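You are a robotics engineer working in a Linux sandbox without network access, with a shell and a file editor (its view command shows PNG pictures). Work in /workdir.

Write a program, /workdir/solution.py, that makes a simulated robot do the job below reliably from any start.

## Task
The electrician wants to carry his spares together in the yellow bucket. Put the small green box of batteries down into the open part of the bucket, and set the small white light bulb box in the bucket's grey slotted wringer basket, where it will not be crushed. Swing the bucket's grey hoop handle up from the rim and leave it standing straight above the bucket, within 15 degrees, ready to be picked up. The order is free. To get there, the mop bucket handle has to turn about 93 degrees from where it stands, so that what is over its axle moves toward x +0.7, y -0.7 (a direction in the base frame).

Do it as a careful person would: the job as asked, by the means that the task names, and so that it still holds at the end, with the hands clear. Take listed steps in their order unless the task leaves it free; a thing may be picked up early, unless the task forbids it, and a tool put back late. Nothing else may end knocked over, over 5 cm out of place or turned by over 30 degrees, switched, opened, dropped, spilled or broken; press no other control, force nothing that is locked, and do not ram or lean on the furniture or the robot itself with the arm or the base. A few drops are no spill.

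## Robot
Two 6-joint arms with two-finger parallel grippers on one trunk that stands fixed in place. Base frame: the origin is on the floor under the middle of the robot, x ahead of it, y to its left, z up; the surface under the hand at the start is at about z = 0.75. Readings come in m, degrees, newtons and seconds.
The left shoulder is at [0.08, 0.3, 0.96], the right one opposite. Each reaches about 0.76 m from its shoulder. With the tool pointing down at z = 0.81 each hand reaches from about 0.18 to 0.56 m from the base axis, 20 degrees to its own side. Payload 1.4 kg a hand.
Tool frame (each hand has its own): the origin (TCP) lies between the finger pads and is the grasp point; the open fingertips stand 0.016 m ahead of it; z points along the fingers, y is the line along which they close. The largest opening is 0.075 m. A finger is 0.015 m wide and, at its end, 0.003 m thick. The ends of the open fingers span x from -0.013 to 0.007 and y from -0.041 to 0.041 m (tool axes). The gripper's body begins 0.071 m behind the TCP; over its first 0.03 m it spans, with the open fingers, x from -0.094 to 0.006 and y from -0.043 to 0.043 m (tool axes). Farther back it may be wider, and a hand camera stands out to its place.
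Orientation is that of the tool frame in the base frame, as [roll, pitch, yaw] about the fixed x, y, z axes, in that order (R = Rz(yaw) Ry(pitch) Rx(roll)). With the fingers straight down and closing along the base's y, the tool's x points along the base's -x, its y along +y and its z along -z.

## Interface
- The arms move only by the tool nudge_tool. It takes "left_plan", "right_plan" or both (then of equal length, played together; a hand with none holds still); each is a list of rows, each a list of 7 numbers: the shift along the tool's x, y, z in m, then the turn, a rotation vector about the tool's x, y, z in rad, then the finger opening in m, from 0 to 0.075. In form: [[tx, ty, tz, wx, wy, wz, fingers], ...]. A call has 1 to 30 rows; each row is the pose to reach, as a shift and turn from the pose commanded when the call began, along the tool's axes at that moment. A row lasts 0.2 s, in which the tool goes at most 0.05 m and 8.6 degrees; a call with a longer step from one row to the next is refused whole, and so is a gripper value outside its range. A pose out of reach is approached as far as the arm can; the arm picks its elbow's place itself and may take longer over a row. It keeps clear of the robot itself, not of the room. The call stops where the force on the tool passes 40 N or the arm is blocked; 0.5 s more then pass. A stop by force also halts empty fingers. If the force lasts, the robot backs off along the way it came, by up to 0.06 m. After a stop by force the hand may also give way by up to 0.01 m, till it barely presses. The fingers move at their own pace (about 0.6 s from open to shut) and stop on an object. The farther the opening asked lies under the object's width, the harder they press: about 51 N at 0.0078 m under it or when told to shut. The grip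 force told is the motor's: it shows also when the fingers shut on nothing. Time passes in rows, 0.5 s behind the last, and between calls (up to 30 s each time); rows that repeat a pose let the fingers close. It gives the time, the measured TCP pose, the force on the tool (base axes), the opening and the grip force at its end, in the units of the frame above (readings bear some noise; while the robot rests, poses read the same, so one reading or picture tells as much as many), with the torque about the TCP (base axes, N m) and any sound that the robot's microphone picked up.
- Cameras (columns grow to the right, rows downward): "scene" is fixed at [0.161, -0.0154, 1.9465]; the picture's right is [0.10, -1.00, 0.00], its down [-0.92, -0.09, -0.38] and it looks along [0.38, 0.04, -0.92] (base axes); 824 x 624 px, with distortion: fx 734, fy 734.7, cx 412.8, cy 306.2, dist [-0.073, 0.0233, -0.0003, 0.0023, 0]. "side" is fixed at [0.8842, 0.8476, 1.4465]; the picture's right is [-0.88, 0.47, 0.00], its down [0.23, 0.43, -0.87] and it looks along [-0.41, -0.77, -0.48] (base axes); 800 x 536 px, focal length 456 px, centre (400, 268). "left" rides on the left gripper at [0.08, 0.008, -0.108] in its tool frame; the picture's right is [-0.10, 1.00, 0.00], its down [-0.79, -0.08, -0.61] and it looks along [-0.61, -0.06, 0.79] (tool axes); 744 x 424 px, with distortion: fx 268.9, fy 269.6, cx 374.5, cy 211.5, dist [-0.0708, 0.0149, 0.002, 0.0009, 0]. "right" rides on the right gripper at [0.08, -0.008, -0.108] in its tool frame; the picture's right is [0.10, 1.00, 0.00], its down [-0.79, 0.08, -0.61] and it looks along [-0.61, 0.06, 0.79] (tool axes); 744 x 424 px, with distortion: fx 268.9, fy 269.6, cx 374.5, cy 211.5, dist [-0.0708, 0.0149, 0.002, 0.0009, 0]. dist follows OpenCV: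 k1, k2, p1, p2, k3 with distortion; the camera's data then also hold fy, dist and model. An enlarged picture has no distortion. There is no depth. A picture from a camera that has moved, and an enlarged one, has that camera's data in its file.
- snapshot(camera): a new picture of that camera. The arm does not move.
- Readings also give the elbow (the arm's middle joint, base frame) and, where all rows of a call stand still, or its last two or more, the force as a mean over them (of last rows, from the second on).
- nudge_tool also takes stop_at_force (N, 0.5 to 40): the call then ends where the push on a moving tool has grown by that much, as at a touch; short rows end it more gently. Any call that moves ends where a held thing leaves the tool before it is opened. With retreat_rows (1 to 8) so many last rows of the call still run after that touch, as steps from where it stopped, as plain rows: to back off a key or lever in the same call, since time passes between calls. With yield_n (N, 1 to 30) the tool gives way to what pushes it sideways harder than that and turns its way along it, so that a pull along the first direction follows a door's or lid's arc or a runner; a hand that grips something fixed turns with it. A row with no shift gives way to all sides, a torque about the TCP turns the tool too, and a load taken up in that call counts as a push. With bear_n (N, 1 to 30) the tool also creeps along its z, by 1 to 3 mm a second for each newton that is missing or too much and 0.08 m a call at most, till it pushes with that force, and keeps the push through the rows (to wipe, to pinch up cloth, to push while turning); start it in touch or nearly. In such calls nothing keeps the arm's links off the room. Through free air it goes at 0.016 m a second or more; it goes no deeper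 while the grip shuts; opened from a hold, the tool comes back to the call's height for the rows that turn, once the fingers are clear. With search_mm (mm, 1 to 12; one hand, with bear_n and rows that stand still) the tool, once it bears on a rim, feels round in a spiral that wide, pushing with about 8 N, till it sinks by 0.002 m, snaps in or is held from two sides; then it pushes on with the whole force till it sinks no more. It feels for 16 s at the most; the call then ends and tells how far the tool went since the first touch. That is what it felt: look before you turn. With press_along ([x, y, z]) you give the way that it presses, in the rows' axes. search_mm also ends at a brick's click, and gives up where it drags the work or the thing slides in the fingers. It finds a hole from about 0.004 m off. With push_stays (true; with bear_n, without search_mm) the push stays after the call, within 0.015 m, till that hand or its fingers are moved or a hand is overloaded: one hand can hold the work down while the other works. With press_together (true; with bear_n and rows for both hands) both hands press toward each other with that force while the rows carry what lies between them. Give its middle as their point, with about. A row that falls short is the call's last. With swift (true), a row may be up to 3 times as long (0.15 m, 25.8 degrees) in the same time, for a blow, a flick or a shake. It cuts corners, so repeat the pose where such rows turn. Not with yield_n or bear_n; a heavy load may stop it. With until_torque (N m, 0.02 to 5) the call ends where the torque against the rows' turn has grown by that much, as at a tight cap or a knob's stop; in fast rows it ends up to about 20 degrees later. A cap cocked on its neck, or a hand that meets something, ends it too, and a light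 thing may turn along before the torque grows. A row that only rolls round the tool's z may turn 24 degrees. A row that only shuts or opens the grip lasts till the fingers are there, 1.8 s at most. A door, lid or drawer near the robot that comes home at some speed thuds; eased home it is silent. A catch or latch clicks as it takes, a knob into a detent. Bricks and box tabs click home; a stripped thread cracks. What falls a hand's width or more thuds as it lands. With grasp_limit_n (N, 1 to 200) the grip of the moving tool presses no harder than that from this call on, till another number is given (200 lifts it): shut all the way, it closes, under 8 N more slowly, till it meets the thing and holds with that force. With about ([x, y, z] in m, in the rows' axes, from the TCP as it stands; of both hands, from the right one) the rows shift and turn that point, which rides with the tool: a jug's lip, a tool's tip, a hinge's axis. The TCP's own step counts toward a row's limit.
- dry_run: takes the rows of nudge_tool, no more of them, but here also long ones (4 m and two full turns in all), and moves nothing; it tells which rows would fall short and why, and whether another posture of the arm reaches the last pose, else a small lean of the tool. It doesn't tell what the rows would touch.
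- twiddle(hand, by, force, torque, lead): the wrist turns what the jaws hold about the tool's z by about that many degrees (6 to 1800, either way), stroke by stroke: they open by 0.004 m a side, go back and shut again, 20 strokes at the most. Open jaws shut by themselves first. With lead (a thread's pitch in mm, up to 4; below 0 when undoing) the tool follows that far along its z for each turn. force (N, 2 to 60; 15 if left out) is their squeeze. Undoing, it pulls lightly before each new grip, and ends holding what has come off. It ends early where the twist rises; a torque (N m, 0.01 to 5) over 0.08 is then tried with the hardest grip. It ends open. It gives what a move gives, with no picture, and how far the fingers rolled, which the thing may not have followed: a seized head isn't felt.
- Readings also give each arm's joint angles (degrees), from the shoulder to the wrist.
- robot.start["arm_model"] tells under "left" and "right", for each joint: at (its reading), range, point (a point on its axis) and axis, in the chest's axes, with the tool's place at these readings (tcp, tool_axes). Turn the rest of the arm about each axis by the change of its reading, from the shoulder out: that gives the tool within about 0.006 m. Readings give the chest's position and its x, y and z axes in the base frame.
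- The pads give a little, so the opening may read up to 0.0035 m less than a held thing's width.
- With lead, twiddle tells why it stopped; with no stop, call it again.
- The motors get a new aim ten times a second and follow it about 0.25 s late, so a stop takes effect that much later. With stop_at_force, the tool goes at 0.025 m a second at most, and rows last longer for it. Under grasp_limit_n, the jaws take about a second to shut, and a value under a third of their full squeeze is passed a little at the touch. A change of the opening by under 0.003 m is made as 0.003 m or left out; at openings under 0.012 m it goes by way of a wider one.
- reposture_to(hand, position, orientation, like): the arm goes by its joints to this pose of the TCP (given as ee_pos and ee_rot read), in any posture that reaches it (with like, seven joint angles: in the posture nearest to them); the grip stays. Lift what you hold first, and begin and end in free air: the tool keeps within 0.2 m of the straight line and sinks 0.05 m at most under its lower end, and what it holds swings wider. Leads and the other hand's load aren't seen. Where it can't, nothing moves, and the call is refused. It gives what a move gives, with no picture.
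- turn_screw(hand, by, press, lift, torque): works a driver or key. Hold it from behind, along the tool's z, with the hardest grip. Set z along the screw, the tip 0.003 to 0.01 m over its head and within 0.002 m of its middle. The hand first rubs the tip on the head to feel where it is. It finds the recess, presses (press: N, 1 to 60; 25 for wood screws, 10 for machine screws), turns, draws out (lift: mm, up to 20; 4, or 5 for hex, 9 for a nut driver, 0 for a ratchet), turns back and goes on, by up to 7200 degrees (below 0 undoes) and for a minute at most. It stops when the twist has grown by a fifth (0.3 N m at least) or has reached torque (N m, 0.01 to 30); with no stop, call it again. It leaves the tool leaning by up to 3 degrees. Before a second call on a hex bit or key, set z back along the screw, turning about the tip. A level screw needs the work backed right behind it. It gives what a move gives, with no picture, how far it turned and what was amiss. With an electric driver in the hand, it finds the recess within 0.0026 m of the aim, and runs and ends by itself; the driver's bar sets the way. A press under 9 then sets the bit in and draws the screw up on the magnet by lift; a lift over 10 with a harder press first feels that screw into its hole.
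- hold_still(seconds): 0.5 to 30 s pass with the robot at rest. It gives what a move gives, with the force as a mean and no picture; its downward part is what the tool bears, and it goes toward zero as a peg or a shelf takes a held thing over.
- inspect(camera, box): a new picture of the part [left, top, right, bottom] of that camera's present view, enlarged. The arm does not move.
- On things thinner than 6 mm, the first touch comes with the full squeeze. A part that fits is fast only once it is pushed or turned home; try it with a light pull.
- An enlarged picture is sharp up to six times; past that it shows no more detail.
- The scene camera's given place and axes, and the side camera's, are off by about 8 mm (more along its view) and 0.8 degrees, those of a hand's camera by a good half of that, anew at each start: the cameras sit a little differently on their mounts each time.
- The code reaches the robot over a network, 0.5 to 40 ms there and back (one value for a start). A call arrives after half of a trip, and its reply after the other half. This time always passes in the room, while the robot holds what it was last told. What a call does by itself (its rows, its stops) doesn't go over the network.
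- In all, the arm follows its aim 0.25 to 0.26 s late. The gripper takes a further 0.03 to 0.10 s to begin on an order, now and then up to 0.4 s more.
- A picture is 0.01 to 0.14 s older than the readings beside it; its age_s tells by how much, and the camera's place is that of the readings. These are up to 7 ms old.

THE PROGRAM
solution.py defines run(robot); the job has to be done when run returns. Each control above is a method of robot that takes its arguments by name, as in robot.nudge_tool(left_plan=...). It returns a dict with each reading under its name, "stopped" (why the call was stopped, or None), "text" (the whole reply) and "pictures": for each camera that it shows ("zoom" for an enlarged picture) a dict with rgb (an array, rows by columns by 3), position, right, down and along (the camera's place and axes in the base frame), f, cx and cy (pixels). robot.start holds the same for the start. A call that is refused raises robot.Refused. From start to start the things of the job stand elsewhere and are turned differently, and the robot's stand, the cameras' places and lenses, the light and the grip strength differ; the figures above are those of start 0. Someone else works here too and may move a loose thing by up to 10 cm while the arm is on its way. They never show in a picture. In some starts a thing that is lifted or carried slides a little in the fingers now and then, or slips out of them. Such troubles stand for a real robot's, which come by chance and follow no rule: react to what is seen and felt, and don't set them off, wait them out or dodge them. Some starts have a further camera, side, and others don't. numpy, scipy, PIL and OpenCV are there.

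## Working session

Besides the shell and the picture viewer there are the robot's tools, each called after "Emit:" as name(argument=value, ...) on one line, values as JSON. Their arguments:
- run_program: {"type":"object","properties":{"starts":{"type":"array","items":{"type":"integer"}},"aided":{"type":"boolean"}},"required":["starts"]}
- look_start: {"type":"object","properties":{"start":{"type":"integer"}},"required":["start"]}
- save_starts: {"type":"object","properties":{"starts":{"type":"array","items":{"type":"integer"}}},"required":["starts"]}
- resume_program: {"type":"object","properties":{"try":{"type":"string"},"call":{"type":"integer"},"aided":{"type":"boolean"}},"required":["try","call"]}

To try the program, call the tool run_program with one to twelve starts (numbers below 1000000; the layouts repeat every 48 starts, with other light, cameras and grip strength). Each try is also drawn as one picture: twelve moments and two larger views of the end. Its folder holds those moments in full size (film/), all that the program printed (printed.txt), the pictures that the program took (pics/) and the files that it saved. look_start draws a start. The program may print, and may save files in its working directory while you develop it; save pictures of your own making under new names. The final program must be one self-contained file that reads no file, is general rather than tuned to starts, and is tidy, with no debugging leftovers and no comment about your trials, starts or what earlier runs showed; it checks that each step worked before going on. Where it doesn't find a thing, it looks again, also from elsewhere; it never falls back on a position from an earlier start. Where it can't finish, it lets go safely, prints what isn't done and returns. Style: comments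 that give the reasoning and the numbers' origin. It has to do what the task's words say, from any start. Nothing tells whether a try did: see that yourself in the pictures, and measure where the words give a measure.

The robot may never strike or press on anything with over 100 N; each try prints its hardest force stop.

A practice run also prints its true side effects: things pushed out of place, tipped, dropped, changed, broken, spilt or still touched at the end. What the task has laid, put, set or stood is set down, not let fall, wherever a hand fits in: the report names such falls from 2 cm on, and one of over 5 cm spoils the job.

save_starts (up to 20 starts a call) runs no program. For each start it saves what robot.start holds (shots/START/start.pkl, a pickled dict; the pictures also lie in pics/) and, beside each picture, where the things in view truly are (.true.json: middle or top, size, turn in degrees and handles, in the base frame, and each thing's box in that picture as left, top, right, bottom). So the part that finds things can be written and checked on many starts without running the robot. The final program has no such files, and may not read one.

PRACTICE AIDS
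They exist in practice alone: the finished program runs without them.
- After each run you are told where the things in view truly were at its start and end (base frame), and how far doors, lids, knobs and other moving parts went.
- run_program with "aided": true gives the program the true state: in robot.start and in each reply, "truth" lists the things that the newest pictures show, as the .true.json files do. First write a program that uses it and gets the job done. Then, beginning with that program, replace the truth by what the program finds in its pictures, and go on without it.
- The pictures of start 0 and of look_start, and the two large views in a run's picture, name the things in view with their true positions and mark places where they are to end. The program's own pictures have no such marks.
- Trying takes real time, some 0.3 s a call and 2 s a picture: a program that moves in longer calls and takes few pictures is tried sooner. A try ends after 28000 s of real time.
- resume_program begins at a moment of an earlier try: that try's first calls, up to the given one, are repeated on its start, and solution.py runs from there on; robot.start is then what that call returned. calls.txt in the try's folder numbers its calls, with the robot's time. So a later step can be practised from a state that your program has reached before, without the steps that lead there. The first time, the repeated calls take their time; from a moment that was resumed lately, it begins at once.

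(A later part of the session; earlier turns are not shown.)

```bash
cd /workdir/dev; cat src/f_plan.py
```

```text
# ---------------------------------------------------------------- planning

OVER_ALL = 1.17  # at this height of the TCP, a box in the hand passes over the basket's rim, the highest thing about


def blend(count, fine):
    """The matrix that interpolates count rows to a path with fine steps from each to the next."""
    at = np.linspace(0, count - 1, (count - 1) * fine + 1)
    return (1 - np.abs(at[:, None] - np.arange(count))).clip(0)


def optimised(guess, cost, fine=1, stiffness=0.0):
    """The rows of joints near guess for which the cost along their path, and its length, are least.

    cost gives one value for each pose of the path, whatever the other poses are.
    """
    scale = np.array([1.0, 1.5, 3, 3, 2, 4])  # degrees that move the hand about alike
    probes = np.vstack([np.zeros(6), 0.01 * np.diag(scale)])[:, None]
    between = blend(len(guess), fine)

    def value_and_slope(flat):
        x = flat.reshape(-1, 6)
        values = cost(between @ x * scale + probes) / fine
        strides = np.diff(x, axis=0)
        pull = np.diff(np.pad(strides, ((1, 1), (0, 0))), axis=0)
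        slope = between.T @ (values[1:] - values[0]).T / 0.01 - 2 * stiffness * pull
        return values[0].sum() + stiffness * (strides ** 2).sum(), slope.ravel()

    # Ten degrees of the elbow's range and four of the others' stay free for sag and friction.
    low, high = (LOW + [4, 4, 10, 4, 4, 4]) / scale, (HIGH - 4) / scale
    start = np.clip(guess / scale, low, high)
    bounds = np.stack([np.maximum(start - 9, low).ravel(), np.minimum(start + 9, high).ravel()], 1)
    found = minimize(value_and_slope, start.ravel(), jac=True, method="L-BFGS-B", bounds=bounds, options={"maxiter": 80})
    return found.x.reshape(-1, 6) * scale


def least(lengths):
    """The minimum, rounded off over a millimetre so that it has a slope everywhere."""
    lowest = lengths.min(-1)
    return lowest - 0.001 * np.log(np.exp((lowest[..., None] - lengths) / 0.001).sum(-1))


def descent(side, bucket, hoop, opening, load, guess, floor, inside, wish):
    """A path of joints that lowers a held box from over the bucket to a floor, and its least clearance.

    load is the box's points in the tool frame. Arm and box keep as far from the bucket as they
    can, and wish(tool pose in the bucket's frame) is the cost of the pose at which the path ends.
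    """
    hand, into = np.vstack([hand_points(side, opening), load]), inverse(bucket)
    heights = np.linspace(1.07, floor, 5 * len(guess) - 4)

    def cost(q):
        points = apply(into, body(q, side, hand))
        gap, lowest = least(bucket_gap(points, hoop, inside)), least(points[..., -len(load):, 2])
        total = ((0.03 - gap).clip(0) / 0.008) ** 3 + ((lowest - heights) / 0.004) ** 2
        total[..., -1] += 5 * wish(into @ forward(q[..., -1, :], side))
        return total

    path = optimised(guess, cost, fine=5, stiffness=0.1)
    return path, bucket_gap(apply(into, body(blend(len(path), 10) @ path, side, hand)), hoop, inside).min()


def nearest(tools, side):
    """The joints that come nearest to each of the tool poses, with 0.1 m of the hand's axes counted in."""
    return optimised(np.array([joints_for(tool, side) for tool in tools]),
                     lambda q: (((forward(q, side) - tools)[..., :3, :] * [10, 10, 10, 100]) ** 2).sum((-1, -2)))


def above(q, side):
    """Joints that hold the tool high over its place at q, drawn in and leaned no more than its reach asks."""
    tool = forward(q, side)
    out = turn("z", heading(tool[:3, 3] - shoulder(side)))
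    options = []
    for back, lean in product((0.02, 0.06, 0.1, 0.14, 0.18), range(0, 61, 10)):
        place = shift(*tool[:2, 3], OVER_ALL) @ out @ shift(x=-back) @ turn("y", -lean) @ inverse(out)
        raised = joints_for(place @ pose(rotation=tool[:3, :3]), side)
        options.append((100 * back + lean / 3 + 5 * max(0, 10 - leeway(raised)), raised))
    return cheapest(options)


def clear(q, side, hand, scene, gap):
    """Whether the arm keeps off the table, and by gap off the bucket, at all the rows of joints q."""
    points = body(q, side, hand)
    return points[..., 2].min() > TABLE + 0.005 and bucket_gap(apply(inverse(scene.bucket), points), scene.hoop).min() > gap


def drawn_back(tool, up, back):
    return shift(z=up) @ tool @ shift(z=-back)


def first_feasible(options, side, scene, opening, gap=0.012):
    """Of the options (cost, tool poses), the cheapest poses that the arm reaches and that are clear; or None."""
    hand = hand_points(side, opening)
    for _, tools in sorted(options, key=lambda option: option[0]):
        q = np.array([joints_for(tool, side) for tool in tools])
        if leeway(q).min() > 5 and clear(q, side, hand, scene, gap):
            return tools
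    return None


def view_of_box(at, side, scene):
    """A tool pose from which the hand's camera sees a box at pose at, beyond the fingertips; or None."""
    middle = at[:3, 3]
    options = [(abs(aside) + abs(tilt - 45) + 300 * far,
                [pointing(middle, heading(middle - shoulder(side)) + aside, tilt) @ shift(z=-far)])
               for aside, tilt, far in product((0, -20, 20, -40, 40), range(15, 66, 10), (0.15, 0.25, 0.35, 0.45))]
    return (first_feasible(options, side, scene, OPEN, gap=0.03) or [None])[0]


def view_of_bucket(side, scene, aside, roll):
    """A tool pose from which the hand's camera looks into the bucket from about 0.35 m; or None."""
    middle = apply(scene.bucket, (0, 0, 1.0))
    options = [(tilt, [pointing(middle, heading(middle - shoulder(side)) + aside, tilt, roll) @ shift(0.017, 0, -0.238)])
               for tilt in range(40, 71, 5)]
    return (first_feasible(options, side, scene, OPEN) or [None])[0]


def grasp_of_box(box, at, side, scene, gap=0.012):
    """Tool poses (before, around) to take a box at pose at by its near upper end; or None.

    The fingers may come in askew as far as their opening lets them: they square the box up as they shut.
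    """
    upright = np.abs(at[2, :3]).argmax()
    radial = heading(at[:3, 3] - shoulder(side))
    holds = ((0.018, 0.018), (0.018, 0.010), (0.010, 0.012))  # how far the TCP is from the box's end and top, best first
    options = []
    for (across, along), sign in product(permutations({0, 1, 2} - {upright}), (1, -1)):
        way = unit(sign * at[:3, along] * [1, 1, 0])
        for (rank, (inset, depth)), skew in product(enumerate(holds), range(-25, 26, 5)):
            # The fingertips stand 0.02 m beyond the TCP, and keep 4 mm from the box's sides.
            half = box.size[across] / 2 / np.cos(np.radians(skew)) + 0.02 * np.tan(np.radians(abs(skew)))
            aside = abs(wrap(heading(way) + skew - radial))
            if half > OPEN / 2 - 0.004 or abs(skew) > 1500 * inset or aside > 100:
                continue
            place = at[:3, 3] - (box.size[along] / 2 - inset) * way + (box.size[upright] / 2 - depth) * UP
            for tilt in range(box.tilt - 10, 67, 2):  # flatter than that, the hand's camera would meet the table
                tool = pointing(place, heading(way) + skew, tilt)
                cost = abs(tilt - box.tilt) / 8 + (skew / 10) ** 2 + 2 * rank + aside / 30
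                options.append((cost, [drawn_back(tool, 0.015, 0.07), tool]))
    return first_feasible(options, side, scene, OPEN, gap)


def squared_up(at, tool):
    """The pose in the tool frame of a box that stood at pose at, once the shutting fingers have squared it up."""
    load = inverse(tool) @ at
    across = load[:3, np.abs(load[1, :3]).argmax()]
    load = nudged(np.r_[0, 0, 0, np.cross(across * np.sign(across[1]), (0, 1, 0))]) @ load
    load[1, 3] = 0
    return load


def standing_on_table(box, load, spot, side, scene):
    """The tool pose that stands a box, held at pose load, level on the table at spot, as the hand took it."""
    # Of the box's axes in the plane of the fingers, the one that points most nearly up with the tool at its usual tilt.
    up = pointing((0, 0, 0), 0, box.tilt)[2, :3] @ load[:3, :3]
    upright = np.abs(up).argmax()
    x, _, z = load[:3, upright] * np.sign(up[upright])
    tilt, radial = np.degrees(np.arctan2(-x, -z)), heading(spot - shoulder(side))
    options = []
    for aside, flatter in product((-10, -5, 0), range(-20, 21, 2)):
        tool = pointing((0, 0, 0), radial + side * aside, tilt + flatter)
        points = box.surface(tool @ load)
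        tool = shift(*(spot[:2] - (tool @ load)[:2, 3]), TABLE - points[:, 2].min()) @ tool
        options.append((abs(flatter) + aside / 10, [tool]))
    return (first_feasible(options, side, scene, OPEN) or cheapest(options))[0]


def turning_push(box, at, side, scene):
    """Tool poses for shut fingers that turn a box at pose at with its length toward the shoulder; or None.

    The fingertip pushes on the box's near end, off its middle. A box of this size that is pushed
    there, 24 degrees off the end's normal, turns about a point 0.022 m from its middle.
    """
    upright = np.abs(at[2, :3]).argmax()
    across, along = sorted({0, 1, 2} - {upright}, key=lambda k: box.size[k])
    radial = heading(at[:3, 3] - shoulder(side))
    # A box that lies crosswise is pushed toward the bucket: on that side there is table for certain.
    bias = 10 * np.sign(wrap(heading(scene.bucket[:3, 3] - shoulder(side)) - radial))
    askew = wrap(heading(at[:3, along]) - radial - bias, 180) + bias
    sense, frame = -np.sign(askew), standing((*at[:2, 3], radial + askew))
    touch = np.array([-box.size[along] / 2 - 0.004, -sense * (box.size[across] / 2 - 0.009), at[2, 3] + 0.002])
    pivot = shift(0.009, 0.02 * sense)
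    turns = turn("z", sense * np.linspace(0, np.clip(abs(askew), 15, 40), 4))
    tips = [apply(frame, touch + [-0.012, 0, 0]), *(apply(frame @ pivot @ t @ inverse(pivot), touch) for t in turns)]
    options = []
    for tilt, aside in product(range(30, 63, 4), (-10, 0, 10, 20)):
        tools = [pointing(tip, radial - sense * aside, tilt) @ shift(0.008, 0, -0.014) for tip in tips]
        options.append((abs(tilt - 50) - aside / 5, [drawn_back(tools[0], 0.03, 0.04), *tools]))
    return first_feasible(options, side, scene, 0.0)


# The way down the open part, for the left arm and a bucket turned to it: the TCP in the bucket's frame, and
# azimuth, tilt and roll of the tool. It was found by maximising the clearance between the models above: the
# gripper's plate passes between basket and wall, then the hand turns in under the basket. It is refined in each run.
WAY_DOWN = np.array([pointing(row[:3], *row[3:]) for row in (
    (0.121, -0.005, 1.138, 222, 41, -47), (0.124, -0.003, 1.115, 222, 37, -48), (0.122, 0.000, 1.090, 220, 33, -50),
    (0.115, 0.004, 1.066, 216, 29, -54), (0.107, 0.009, 1.041, 211, 26, -60), (0.100, 0.016, 1.015, 204, 23, -67),
    (0.078, 0.036, 0.990, 190, 22, -79), (0.073, 0.046, 0.963, 173, 23, -96), (0.058, 0.049, 0.933, 160, 27, -113),
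    (0.048, 0.057, 0.904, 144, 27, -152), (0.041, 0.059, 0.873, 138, 25, -167), (0.037, 0.055, 0.848, 137, 23, -170),
    (0.038, 0.040, 0.830, 145, 18, -161))])
OVER_LIP = (0.03, 0.025)  # so far up and back from a pinch of the lip, the fingertips are 0.02 m clear of it
PIVOT = -0.037  # x in the bucket's frame of the point about which it turns when it is dragged sideways by its open end


def working_place(place):
    """The place to which the bucket is swung so that the left arm can reach down its open part.

    That way is widest with the bucket's x 146 degrees from the line of reach, and at most 0.6 m away.
    """
    pivot, middle = apply(standing(place), (PIVOT, 0, 0))[:2], place[:2]
    for _ in range(4):
        yaw = heading(middle - shoulder(1)[:2]) + 146
        ahead = turn("z", yaw)[:2, 0]
        far = np.linalg.norm(pivot - PIVOT * ahead - shoulder(1)[:2])
        middle = pivot + (np.clip(1.2 * (far - 0.6), 0, 0.04) - PIVOT) * ahead
    return np.r_[middle, place[2] + wrap(yaw - place[2])]


def turned_to_left_arm(place):
    """Whether the way down the open part is still about 6 mm wide with the bucket at this place."""
    reach = place[:2] - shoulder(1)[:2]
    return abs(wrap(place[2] - heading(reach) - 146)) < 8 and np.linalg.norm(reach) < 0.63


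def at_place(place, goal, distance, angle):
    return np.linalg.norm((place - goal)[:2]) < distance and abs(wrap(place[2] - goal[2])) < angle


def swing_route(start, goal):
    """Poses of the bucket from one place to another. It slides mostly while it is turned out, with room ahead."""
    first, last = (apply(standing(place), (PIVOT, 0, 0)) for place in (start, goal))
    turned = goal[2] - start[2]
    return np.array([pose(first + (last - first) * (t ** 3 if turned > 0 else 1 - (1 - t) ** 3))
                     @ turn("z", start[2] + t * turned) @ shift(x=-PIVOT) for t in np.linspace(0, 1, 9)])


def lip_pinch(route, side, hoop):
    """The tool pose in the bucket's frame that pinches the lip of the open end all along a route; or None."""
    options = []
    for normal, tilt in product(range(0, 41, 3), range(50, 79, 3)):
        # The fingers lie along the lip where it faces that way, and reach 0.012 m down its sides.
        a, b = LIP[:2] - 0.0035
        t = np.arctan(b / a * np.tan(np.radians(normal)))
        pinch = pointing((a * np.cos(t), b * np.sin(t), LIP[2] + 0.002), normal - 90, tilt)
        tools = np.concatenate([route @ pinch, drawn_back(route[[0, -1]] @ pinch, *OVER_LIP)])
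        free = leeway(np.array([joints_for(tool, side) for tool in tools])).min()
        if free > 2 and bucket_gap(apply(pinch, hand_points(side, None)), hoop).min() > 0.008:
            options.append((3 * max(0, 12 - free) + abs(normal - 15) / 5 + abs(tilt - 60) / 2, pinch))
    return cheapest(options)


def hoop_pinches(scene, side, angles, radius):
    """Tool poses with the fingertips over and under the hoop's top, radius from its axle, at each of the angles.

    The fingers point at the axle as far as the arm's reach lets them.
    """
    tops = [apply(hoop_frame(angle), (0, radius, 0)) for angle in angles]
    options = [(steepest, [scene.bucket @ pointing(top, -90, np.clip(angle, steepest, 88), -90) @ shift(z=-0.016)
                           for top, angle in zip(tops, angles)]) for steepest in range(60, 89, 4)]
    return cheapest((cost + 5 * max(0, 12 - min(leeway(joints_for(tool, side)) for tool in tools)), tools)
                    for cost, tools in options)
```

```bash
cd /workdir; cut -c1-200 runs/012_start22/printed.txt | sed -n '200,335p'
```

```text
 384.4 #176   descent clearance 0.0089 end [0.039  0.0414 0.8306] yaw 124.8 up [ 0.29 -0.1  -0.95]
 388.1 #177   follow l err [-0.8  1.5 -7.1] 0.9deg sag [ 1. -3. 18.] q [24. 25. 46. 68. 87. 44.] F [10.7, -5.1, 6.7] w 0.0400
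 388.8 #178   follow l err [-1.8 -0.3  2.4] 0.2deg sag [ 2. -5. 10.] q [25. 25. 43. 70. 87. 43.] F [-6.1, 3.7, -7.2] w 0.0400
 389.9 #179   follow l err [ 1.7 -0.2 -8.8] 1.0deg sag [ 2. -1. 13.] q [24. 27. 48. 70. 87. 44.] F [-1.9, -0.4, -2.0] w 0.0400
 390.8 #180   follow l err [-1.7  0.8 10.9] 1.4deg sag [ 0. -2. 17.] q [25. 26. 45. 71. 87. 43.] F [9.7, -2.3, 6.1] w 0.0400
 390.8 #181   in_hand step [-0.0002 -0.      0.      0.0024 -0.022   0.0017] like 0.64 true ([0.484, 0.053, 1.104], -6.0, 40)
 390.8 #181   measure_bucket True 0.78 [  0.5095  -0.0499 108.4386] true ([0.508, -0.057], 108.0, 0, 93.0) L [-0.5  0.5 -0.2  2.1  1.7 -2. ] R [ 1.4 -1.  -0.2 -1.4  1.2 -1. ]
 393.4 #182   follow l err [ 0.3  0.4 -5.1] 0.6deg sag [ 4. -2.  6.] q [24. 28. 49. 71. 86. 44.] F [5.6, -3.0, 3.4] w 0.0400
 394.1 #183   follow l err [ 0.5 -1.3  2.2] 0.5deg sag [ 3. -3.  9.] q [25. 28. 47. 72. 87. 44.] F [-0.7, 0.0, -3.4] w 0.0400
 395.2 #184   follow l err [-0.2  0.1 -0.4] 0.2deg sag [ 2. -5.  5.] q [25. 31. 49. 71. 85. 45.] F [-0.8, 0.2, -0.3] w 0.0400
 395.2 #185   in_hand step [ 0.0001  0.      0.0006  0.0081  0.0404 -0.0039] like 0.58 true ([0.48, 0.042, 1.043], -6.0, 47)
 395.2 #185   measure_bucket True 0.75 [  0.5084  -0.05   108.7276] true ([0.508, -0.057], 108.0, 0, 93.0) L [-0.5  0.5 -0.2  2.2  1.7 -2.1] R [ 1.4 -1.  -0.2 -1.4  1.2 -1. ]
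 397.4 #186   follow l err [ 2.3 -0.6 -0.1] 0.7deg sag [ 3. -6.  6.] q [26. 33. 51. 70. 84. 47.] F [-10.8, 4.0, -8.7] w 0.0400
 398.7 #187   follow l err [-0.7  0.4 -0.2] 0.5deg sag [ 0. -5.  4.] q [26. 36. 51. 72. 82. 48.] F [-11.0, 5.0, -7.3] w 0.0400
 400.0 #188   follow l err [ 2.4 -0.9  3. ] 1.3deg sag [ 1. -5.  2.] q [29. 38. 53. 69. 79. 47.] F [0.5, 0.2, 0.1] w 0.0400
 401.3 #189   follow l err [ 2.   0.2 -0.5] 0.5deg sag [ 2. -2.  3.] q [28. 42. 55. 67. 73. 48.] F [-4.3, 1.0, -1.9] w 0.0400
 402.6 #190   follow l err [ 1.2  1.6 -4.1] 0.4deg sag [ 1. -3.  7.] q [27. 47. 55. 65. 67. 50.] F [-2.9, 0.5, -2.1] w 0.0400
 403.3 #191   follow l err [ 0.4 -1.8 -1.8] 0.3deg sag [-3. -5. 19.] q [28. 47. 55. 64. 66. 51.] F [5.4, -2.0, -4.1] w 0.0400
 406.4 #192   follow l err [1.4 1.  9.9] 1.2deg sag [-0. -3.  4.] q [27. 51. 55. 68. 64. 71.] F [2.1, -1.2, -0.2] w 0.0400
 407.3 #193   follow l err [-2.1 -0.5 -2.9] 0.6deg sag [-1. -6.  7.] q [27. 52. 55. 68. 64. 72.] F [-12.2, 6.1, -2.2] w 0.0400
 409.0 #194   follow l err [ 3.6 -1.8  2.5] 1.2deg sag [-1. -5.  3.] q [28. 56. 54. 67. 65. 82.] F [-0.4, 0.6, -0.4] w 0.0400
 409.7 #195   follow l err [-5.6  3.2 -3.7] 1.6deg sag [-0. -5. 10.] q [28. 56. 55. 68. 65. 82.] F [8.8, -3.4, -1.5] w 0.0400
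 410.6 #196   follow l err [ 3.2 -1.1  2. ] 1.0deg sag [ 2. -7.  5.] q [29. 58. 55. 64. 67. 84.] F [-5.8, 3.9, -1.1] w 0.0400
 411.7 #197   follow l err [ 1.7 -2.9  2.9] 0.8deg sag [ 0. -4.  2.] q [29. 59. 54. 62. 72. 84.] F [1.9, -0.1, 0.0] w 0.0400
 412.4 #198   follow l err [-2.6  2.5 -3.9] 1.2deg sag [-1.  1.  1.] q [29. 60. 55. 63. 72. 84.] F [11.4, -5.3, 1.6] w 0.0400
 413.4 #199   follow l err [-0.6 -0.4  3.1] 0.3deg sag [ 2. -1. -2.] q [29. 60. 55. 62. 72. 84.] F [4.1, -2.1, 1.6] w 0.0400
 414.5 #200   relax l err [-1.   0.2  0.9] 0.2deg sag [ 1. -0. -1.] q [29. 60. 55. 62. 72. 84.] F [4.2, -1.9, 1.6] w 0.0400
 415.4 #201   open 0.047
 416.1 #202   follow l err [-2.2  1.1 -4.5] 0.6deg sag [ 3. -3. 11.] q [29. 60. 55. 62. 73. 84.] F [-3.2, 2.9, -2.1] w 0.0470
 417.2 #203   follow l err [3.3 0.6 2.7] 0.8deg sag [ 2. -1.  9.] q [29. 58. 54. 65. 67. 84.] F [11.0, -5.6, -0.3] w 0.0470
 418.1 #204   follow l err [-0.  -0.1 -0.6] 0.5deg sag [ 1. -0.  9.] q [28. 56. 53. 68. 66. 82.] F [9.9, -5.6, -1.0] w 0.0470
 419.6 #205   follow l err [-0.4 -0.5 -1.3] 0.4deg sag [1. 0. 6.] q [27. 52. 55. 67. 63. 71.] F [-6.3, 2.0, -1.0] w 0.0470
 422.1 #206   follow l err [-2.3 -0.1 -2.5] 0.5deg sag [ 1. -2.  8.] q [28. 46. 57. 64. 66. 51.] F [4.4, -0.4, -1.0] w 0.0470
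 423.2 #207   follow l err [ 2.2 -0.8  3.2] 0.1deg sag [-2. -0.  9.] q [28. 42. 54. 68. 72. 48.] F [11.0, -4.5, 2.6] w 0.0470
 424.3 #208   follow l err [-0.8 -0.7  2.7] 0.8deg sag [-2.  1.  6.] q [29. 38. 54. 69. 78. 48.] F [3.2, -1.7, 0.8] w 0.0470
 425.4 #209   follow l err [ 0.3  0.7 -0.6] 0.6deg sag [0. 3. 7.] q [26. 36. 51. 72. 82. 48.] F [-4.5, 2.4, -4.7] w 0.0470
 426.3 #210   follow l err [ 1.6 -0.   2.1] 0.9deg sag [2. 2. 6.] q [26. 32. 51. 70. 84. 46.] F [10.3, -4.4, 6.3] w 0.0470
 427.2 #211   follow l err [-3.6  0.5 -1.6] 0.7deg sag [1. 3. 6.] q [25. 31. 49. 72. 85. 45.] F [6.6, -3.0, 3.6] w 0.0470
 428.1 #212   follow l err [ 2.5 -0.5  1. ] 0.4deg sag [2. 3. 7.] q [24. 29. 47. 71. 86. 44.] F [-6.7, 2.6, -7.2] w 0.0470
 429.2 #213   follow l err [2.8 1.1 3.1] 0.7deg sag [-1.  2.  4.] q [24. 27. 45. 71. 87. 44.] F [9.1, -4.4, 7.6] w 0.0470
 430.1 #214   follow l err [-1.4 -2.1 -1.4] 0.5deg sag [-3. -1.  6.] q [25. 25. 44. 69. 87. 44.] F [6.6, -3.1, 5.3] w 0.0470
 430.1 #215 swing_back 
 430.1 #215  find_bucket 
 433.0 #216   follow l err [-2.8  1.1 -8. ] 0.6deg sag [-2. -0.  4.] q [-25. -11.  92.  49.  90.  -0.] F [4.6, 2.0, 5.4] w 0.0470
 433.0 #217   measure_bucket True 0.78 [  0.5096  -0.0499 108.4926] true ([0.508, -0.057], 108.0, 0, 93.0) L [-0.5  0.5 -0.2  2.2  1.7 -2.1] R [ 1.4 -1.  -0.2 -1.4  1.2 -1. ]
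 433.0 #217  swing [  0.5096  -0.0499 108.4926] -> [ 0.5468 -0.0524 45.5738]
 436.0 #218   open 0.055
 439.8 #219   follow l err [-1.6 -1.2  4.4] 0.2deg sag [ 1.  0. -4.] q [ 49.  19.  70.  79. 148.  76.] F [-1.6, 3.7, -1.0] w 0.0549
 439.8 #220   measure_bucket True 0.84 [  0.5108  -0.047  108.4822] true ([0.508, -0.057], 108.0, 0, 93.0) L [-0.4  0.6 -0.1  2.   2.  -1.9] R [ 1.4 -1.  -0.2 -1.4  1.2 -1.1]
 441.4 #221   follow l err [ 0.  -0.4 -1.7] 0.4deg sag [0. 2. 1.] q [ 46.  16.  79.  68. 148.  71.] F [1.3, -3.9, 1.8] w 0.0549
 442.9 #222   follow l err [ 0.5  1.9 -1. ] 0.2deg sag [-0. -0.  1.] q [ 43.  15.  91.  52. 146.  65.] F [2.8, -4.5, 1.6] w 0.0549
 443.9 #223   grip (200, 0.007, 0.022) False w 0.0295
 444.9 #224   relax l err [ 3.  -3.5  4.4] 2.1deg sag [-3.  3. -5.] q [ 43.  15.  91.  52. 147.  64.] F [-0.2, 0.5, 0.8] w 0.0140
 446.1 #225   open 0.055
 447.4 #226   follow l err [-3.1  3.3 -5.7] 1.6deg sag [ 1. -2.  1.] q [ 46.  16.  78.  69. 147.  68.] F [-2.5, 5.6, -4.7] w 0.0545
 447.4 #226   find_bucket 
 450.7 #227    follow l err [-0.8  2.   2.2] 0.8deg sag [-1. -2.  1.] q [-25.  -9.  88.  52.  90.   0.] F [-0.2, -0.6, 0.2] w 0.0545
 450.7 #228    measure_bucket True 0.79 [  0.5105  -0.0476 108.747 ] true ([0.508, -0.055], 108.0, 0, 93.0) L [-0.4  0.6 -0.1  2.   2.  -1.9] R [ 1.4 -1.  -0.2 -1.4  1.2 -1.1]
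 450.7 #228   open 0.055
 456.0 #229   follow l err [-1.5 -2.5  1.9] 0.6deg sag [ 1.  1. -4.] q [ 49.  18.  72.  77. 149.  76.] F [-4.4, 6.4, -4.8] w 0.0545
 456.0 #230   measure_bucket True 0.85 [  0.5112  -0.0446 108.7443] true ([0.508, -0.055], 108.0, 0, 93.0) L [-0.3  0.6  0.   2.   2.1 -1.9] R [ 1.3 -1.  -0.2 -1.4  1.2 -1.1]
 457.5 #231   follow l err [-0.5  0.5 -3.3] 0.1deg sag [1. 2. 3.] q [ 46.  16.  80.  67. 148.  71.] F [2.3, -7.2, 3.5] w 0.0545
 458.2 #232   follow l err [ 0.2 -0.6  1.5] 0.4deg sag [ 2.  1. -2.] q [ 46.  17.  78.  69. 148.  72.] F [-2.4, 4.5, -3.6] w 0.0545
 459.8 #233   follow l err [-0.3  0.5  0.3] 0.4deg sag [1. 2. 1.] q [ 43.  16.  90.  54. 147.  65.] F [2.5, -6.0, 2.7] w 0.0545
 460.9 #234   grip (200, 0.007, 0.022) True w 0.0139
 460.9 #234   drag [0.1784 0.0253 1.0142] yaw 105.0 up [-0.86  0.   -0.52]
 470.3 #236    follow l err [-0.6  1.5 -2.6] 5.2deg sag [ 2.  0. -2.] q [16. 42. 57. 23. 79. -2.] F [-5.3, 1.2, 0.0] w 0.0131
 470.3 #237    measure_bucket True 0.84 [ 0.5605 -0.0532 50.0668] true ([0.557, -0.061], 49.0, 0, 93.0) L [-0.3  0.6  0.   2.   2.1 -1.9] R [ 1.3 -1.  -0.2 -1.4  1.2 -1.1]
 472.8 #238    follow l err [-0.4  1.4 -2.2] 6.0deg sag [-1. -5. -2.] q [16. 43. 55. 24. 76. -3.] F [-5.2, 2.5, 0.5] w 0.0131
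 472.8 #239    measure_bucket True 0.84 [ 0.5509 -0.0551 47.0427] true ([0.547, -0.063], 46.0, 0, 93.0) L [-0.3  0.6  0.   2.   2.1 -1.9] R [ 1.3 -1.  -0.2 -1.4  1.2 -1.1]
 474.8 #240   relax l err [0.5 1.3 0.3] 1.7deg sag [-0. -1. -0.] q [16. 43. 55. 25. 76. -2.] F [10.4, -2.6, 2.7] w 0.0130
 476.2 #241   open 0.055
 477.9 #242   follow l err [ 0.1  0.4 -1.2] 0.6deg sag [-2.  2.  9.] q [16. 40. 48. 35. 75. -4.] F [0.7, -1.0, -1.0] w 0.0553
 477.9 #242   find_bucket 
 481.4 #243    follow l err [ 0.   1.4 -1.6] 0.2deg sag [-6. -1. -1.] q [-25. -10.  91.  49.  90.  -0.] F [4.0, 1.1, 5.2] w 0.0553
 481.4 #244    measure_bucket True 0.82 [ 0.5508 -0.0555 46.9723] true ([0.548, -0.062], 46.0, 0, 93.0) L [-0.3  0.6  0.   2.   2.1 -1.9] R [ 1.3 -1.  -0.2 -1.4  1.2 -1.1]
 481.4 #244 raise_hoop 
 481.4 #244  find_bucket 
 481.4 #245   measure_bucket True 0.82 [ 0.5509 -0.0557 46.9675] true ([0.548, -0.062], 46.0, 0, 93.0) L [-0.2  0.6  0.   2.   2.1 -1.9] R [ 1.3 -1.  -0.2 -1.4  1.2 -1.1]
 481.4 #245  HOOP seen 90.0 true 93.0
 486.3 #246  open 0.040
 491.1 #247  follow l err [-3.3 -2.5  0.2] 0.4deg sag [-1.  1. -3.] q [ 15.   7. 159. -74.  61.  89.] F [1.4, -0.3, 3.6] w 0.0403
 491.1 #248  measure_bucket True 0.82 [ 0.5496 -0.0543 47.3552] true ([0.548, -0.062], 46.0, 0, 93.0) L [-0.2  0.7  0.1  1.6  2.  -2.3] R [ 1.3 -1.  -0.2 -1.4  1.2 -1.1]
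 492.8 #249  follow l err [1.8 1.4 0.1] 0.4deg sag [ 1. -2. -1.] q [ 18.  13. 151. -73.  65.  89.] F [-4.8, 2.7, 3.4] w 0.0403
 493.5 #250  follow l err [-1.5  0.  -1.5] 0.7deg sag [-2. -0.  2.] q [ 18.  12. 151. -71.  65.  89.] F [3.5, -0.2, -3.2] w 0.0403
 494.2 #251  follow l err [ 1.3 -0.3  1. ] 0.4deg sag [ 1. -1.  3.] q [ 18.  13. 151. -72.  66.  89.] F [-4.6, 1.3, 2.6] w 0.0403
 494.2 #252  measure_bucket True 0.87 [ 0.5485 -0.0546 47.6737] true ([0.548, -0.062], 46.0, 0, 93.0) L [-0.2  0.7  0.1  1.6  1.9 -2.4] R [ 1.3 -1.  -0.2 -1.4  1.2 -1.1]
 495.9 #253  follow l err [-1.2  0.5 -0.2] 0.3deg sag [ 2. -2. -1.] q [ 20.  16. 148. -71.  68.  89.] F [-3.7, 1.6, 0.5] w 0.0403
 498.6 #254  grip (15, 0.003, 0.02) True w 0.0079
 501.1 #255  follow l err [-0.   0.1 -2.4] 0.9deg sag [-2. -1.  9.] q [ 21.   2. 141. -41.  69.  86.] F [5.5, -0.7, -5.0] w 0.0077
 504.6 #256  follow l err [-2.   3.2 -7.8] 1.5deg sag [ 0. -4.  9.] q [ 23.   1. 106.  15.  74.  80.] F [-5.7, 4.1, -3.9] w 0.0079
 505.5 #257  open 0.024
 506.6 #258  follow l err [-1.5  0.2  6.1] 0.9deg sag [ 3. -5.  3.] q [ 24.   4. 105.  12.  74.  81.] F [-4.4, 3.0, -2.0] w 0.0239
 507.3 #259  follow l err [-0.4 -0.7 -0.6] 0.5deg sag [ 2. -3.  0.] q [ 24.   5. 105.  12.  74.  80.] F [-3.9, 2.8, -1.4] w 0.0239
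 509.0 #260  grip (8, 0.003, 0.024) True w 0.0079
 512.7 #261  follow l err [-2.2  0.3 -5.4] 2.2deg sag [ 3. -4.  6.] q [28. 29. 60. 33. 78. 84.] F [-11.9, 6.7, -6.6] w 0.0119
 513.5 #262  follow l err [ 1.4  1.1 -3.4] 0.5deg sag [ 0. -0. 17.] q [28. 29. 61. 31. 78. 83.] F [-2.7, 0.5, -1.9] w 0.0124
 514.4 #263  open 0.050
 516.1 #264  follow l err [ 1.2 -0.7  7.1] 2.2deg sag [-3.  2.  2.] q [26. 14. 73. 32. 75. 81.] F [5.2, -2.6, 3.7] w 0.0504
 516.1 #264  find_bucket 
 519.2 #265   follow l err [-1.4 -3.3  6.6] 0.5deg sag [-3.  4. -5.] q [-25. -10.  88.  52.  90.  -0.] F [1.3, 1.1, 0.2] w 0.0504
 519.2 #266   measure_bucket True 0.62 [ 0.5809 -0.0823 48.5162] true ([0.579, -0.089], 48.0, 0, 93.0) L [-0.2  0.7  0.1  1.6  1.9 -2.4] R [ 1.3 -1.  -0.2 -1.4  1.2 -1.1]
 519.2 #266  HOOP seen 90.0 true 93.0
Trouble with raising the hoop: the hoop stands 93 degrees from upright.
 519.2 #266 raise_hoop 
 519.2 #266  find_bucket 
 519.2 #267   measure_bucket True 0.89 [ 0.5808 -0.0825 48.4352] true ([0.579, -0.089], 48.0, 0, 93.0) L [-0.2  0.7  0.1  1.6  1.9 -2.4] R [ 1.3 -1.1 -0.2 -1.4  1.2 -1.1]
 519.2 #267  HOOP seen 90.0 true 93.0
 524.2 #268  open 0.040
 529.1 #269  follow l err [-4.6  1.7  0.6] 0.7deg sag [-1. -0. -6.] q [ 19.  12. 152. -73.  67.  89.] F [0.8, 1.4, 4.0] w 0.0403
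 529.1 #270  measure_bucket True 0.88 [ 0.5807 -0.0821 48.6874] true ([0.579, -0.089], 48.0, 0, 93.0) L [-0.2  0.8  0.1  1.5  1.8 -2.6] R [ 1.3 -1.1 -0.2 -1.4  1.2 -1.1]
 530.9 #271  follow l err [ 0.4  0.1 -0.4] 0.2deg sag [ 2. -2. -4.] q [ 22.  19. 143. -70.  71.  89.] F [-3.9, 2.4, 1.8] w 0.0403
 530.9 #272  measure_bucket True 0.84 [ 0.5802 -0.0823 48.9375] true ([0.579, -0.089], 48.0, 0, 93.0) L [-0.2  0.8  0.1  1.4  1.7 -2.7] R [ 1.3 -1.1 -0.2 -1.4  1.2 -1.1]
 532.5 #273  follow l err [-0.2 -0.6 -0.3] 0.3deg sag [ 2. -1. -4.] q [ 24.  21. 138. -68.  73.  89.] F [-3.4, 2.1, 1.6] w 0.0403
 535.5 #274  grip (15, 0.003, 0.02) True w 0.0083
Timeout (0:40:00)!
Thread 0x00007f9aa07d0780 (most recent call first):
  File "solution.py", line 1626 in call
  File "solution.py", line 1167 in send
  File "solution.py", line 1189 in follow
  File "solution.py", line 1642 in g
  File "solution.py", line 1200 in line
  File "solution.py", line 1554 in raise_hoop
  File "solution.py", line 1642 in g
  File "solution.py", line 1581 in attempt
  File "solution.py", line 1607 in run
  File "solution.py", line 1676 in run
  File "<frozen runpy>", line 88 in _run_code
  File "<frozen runpy>", line 203 in _run_module_as_main
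```

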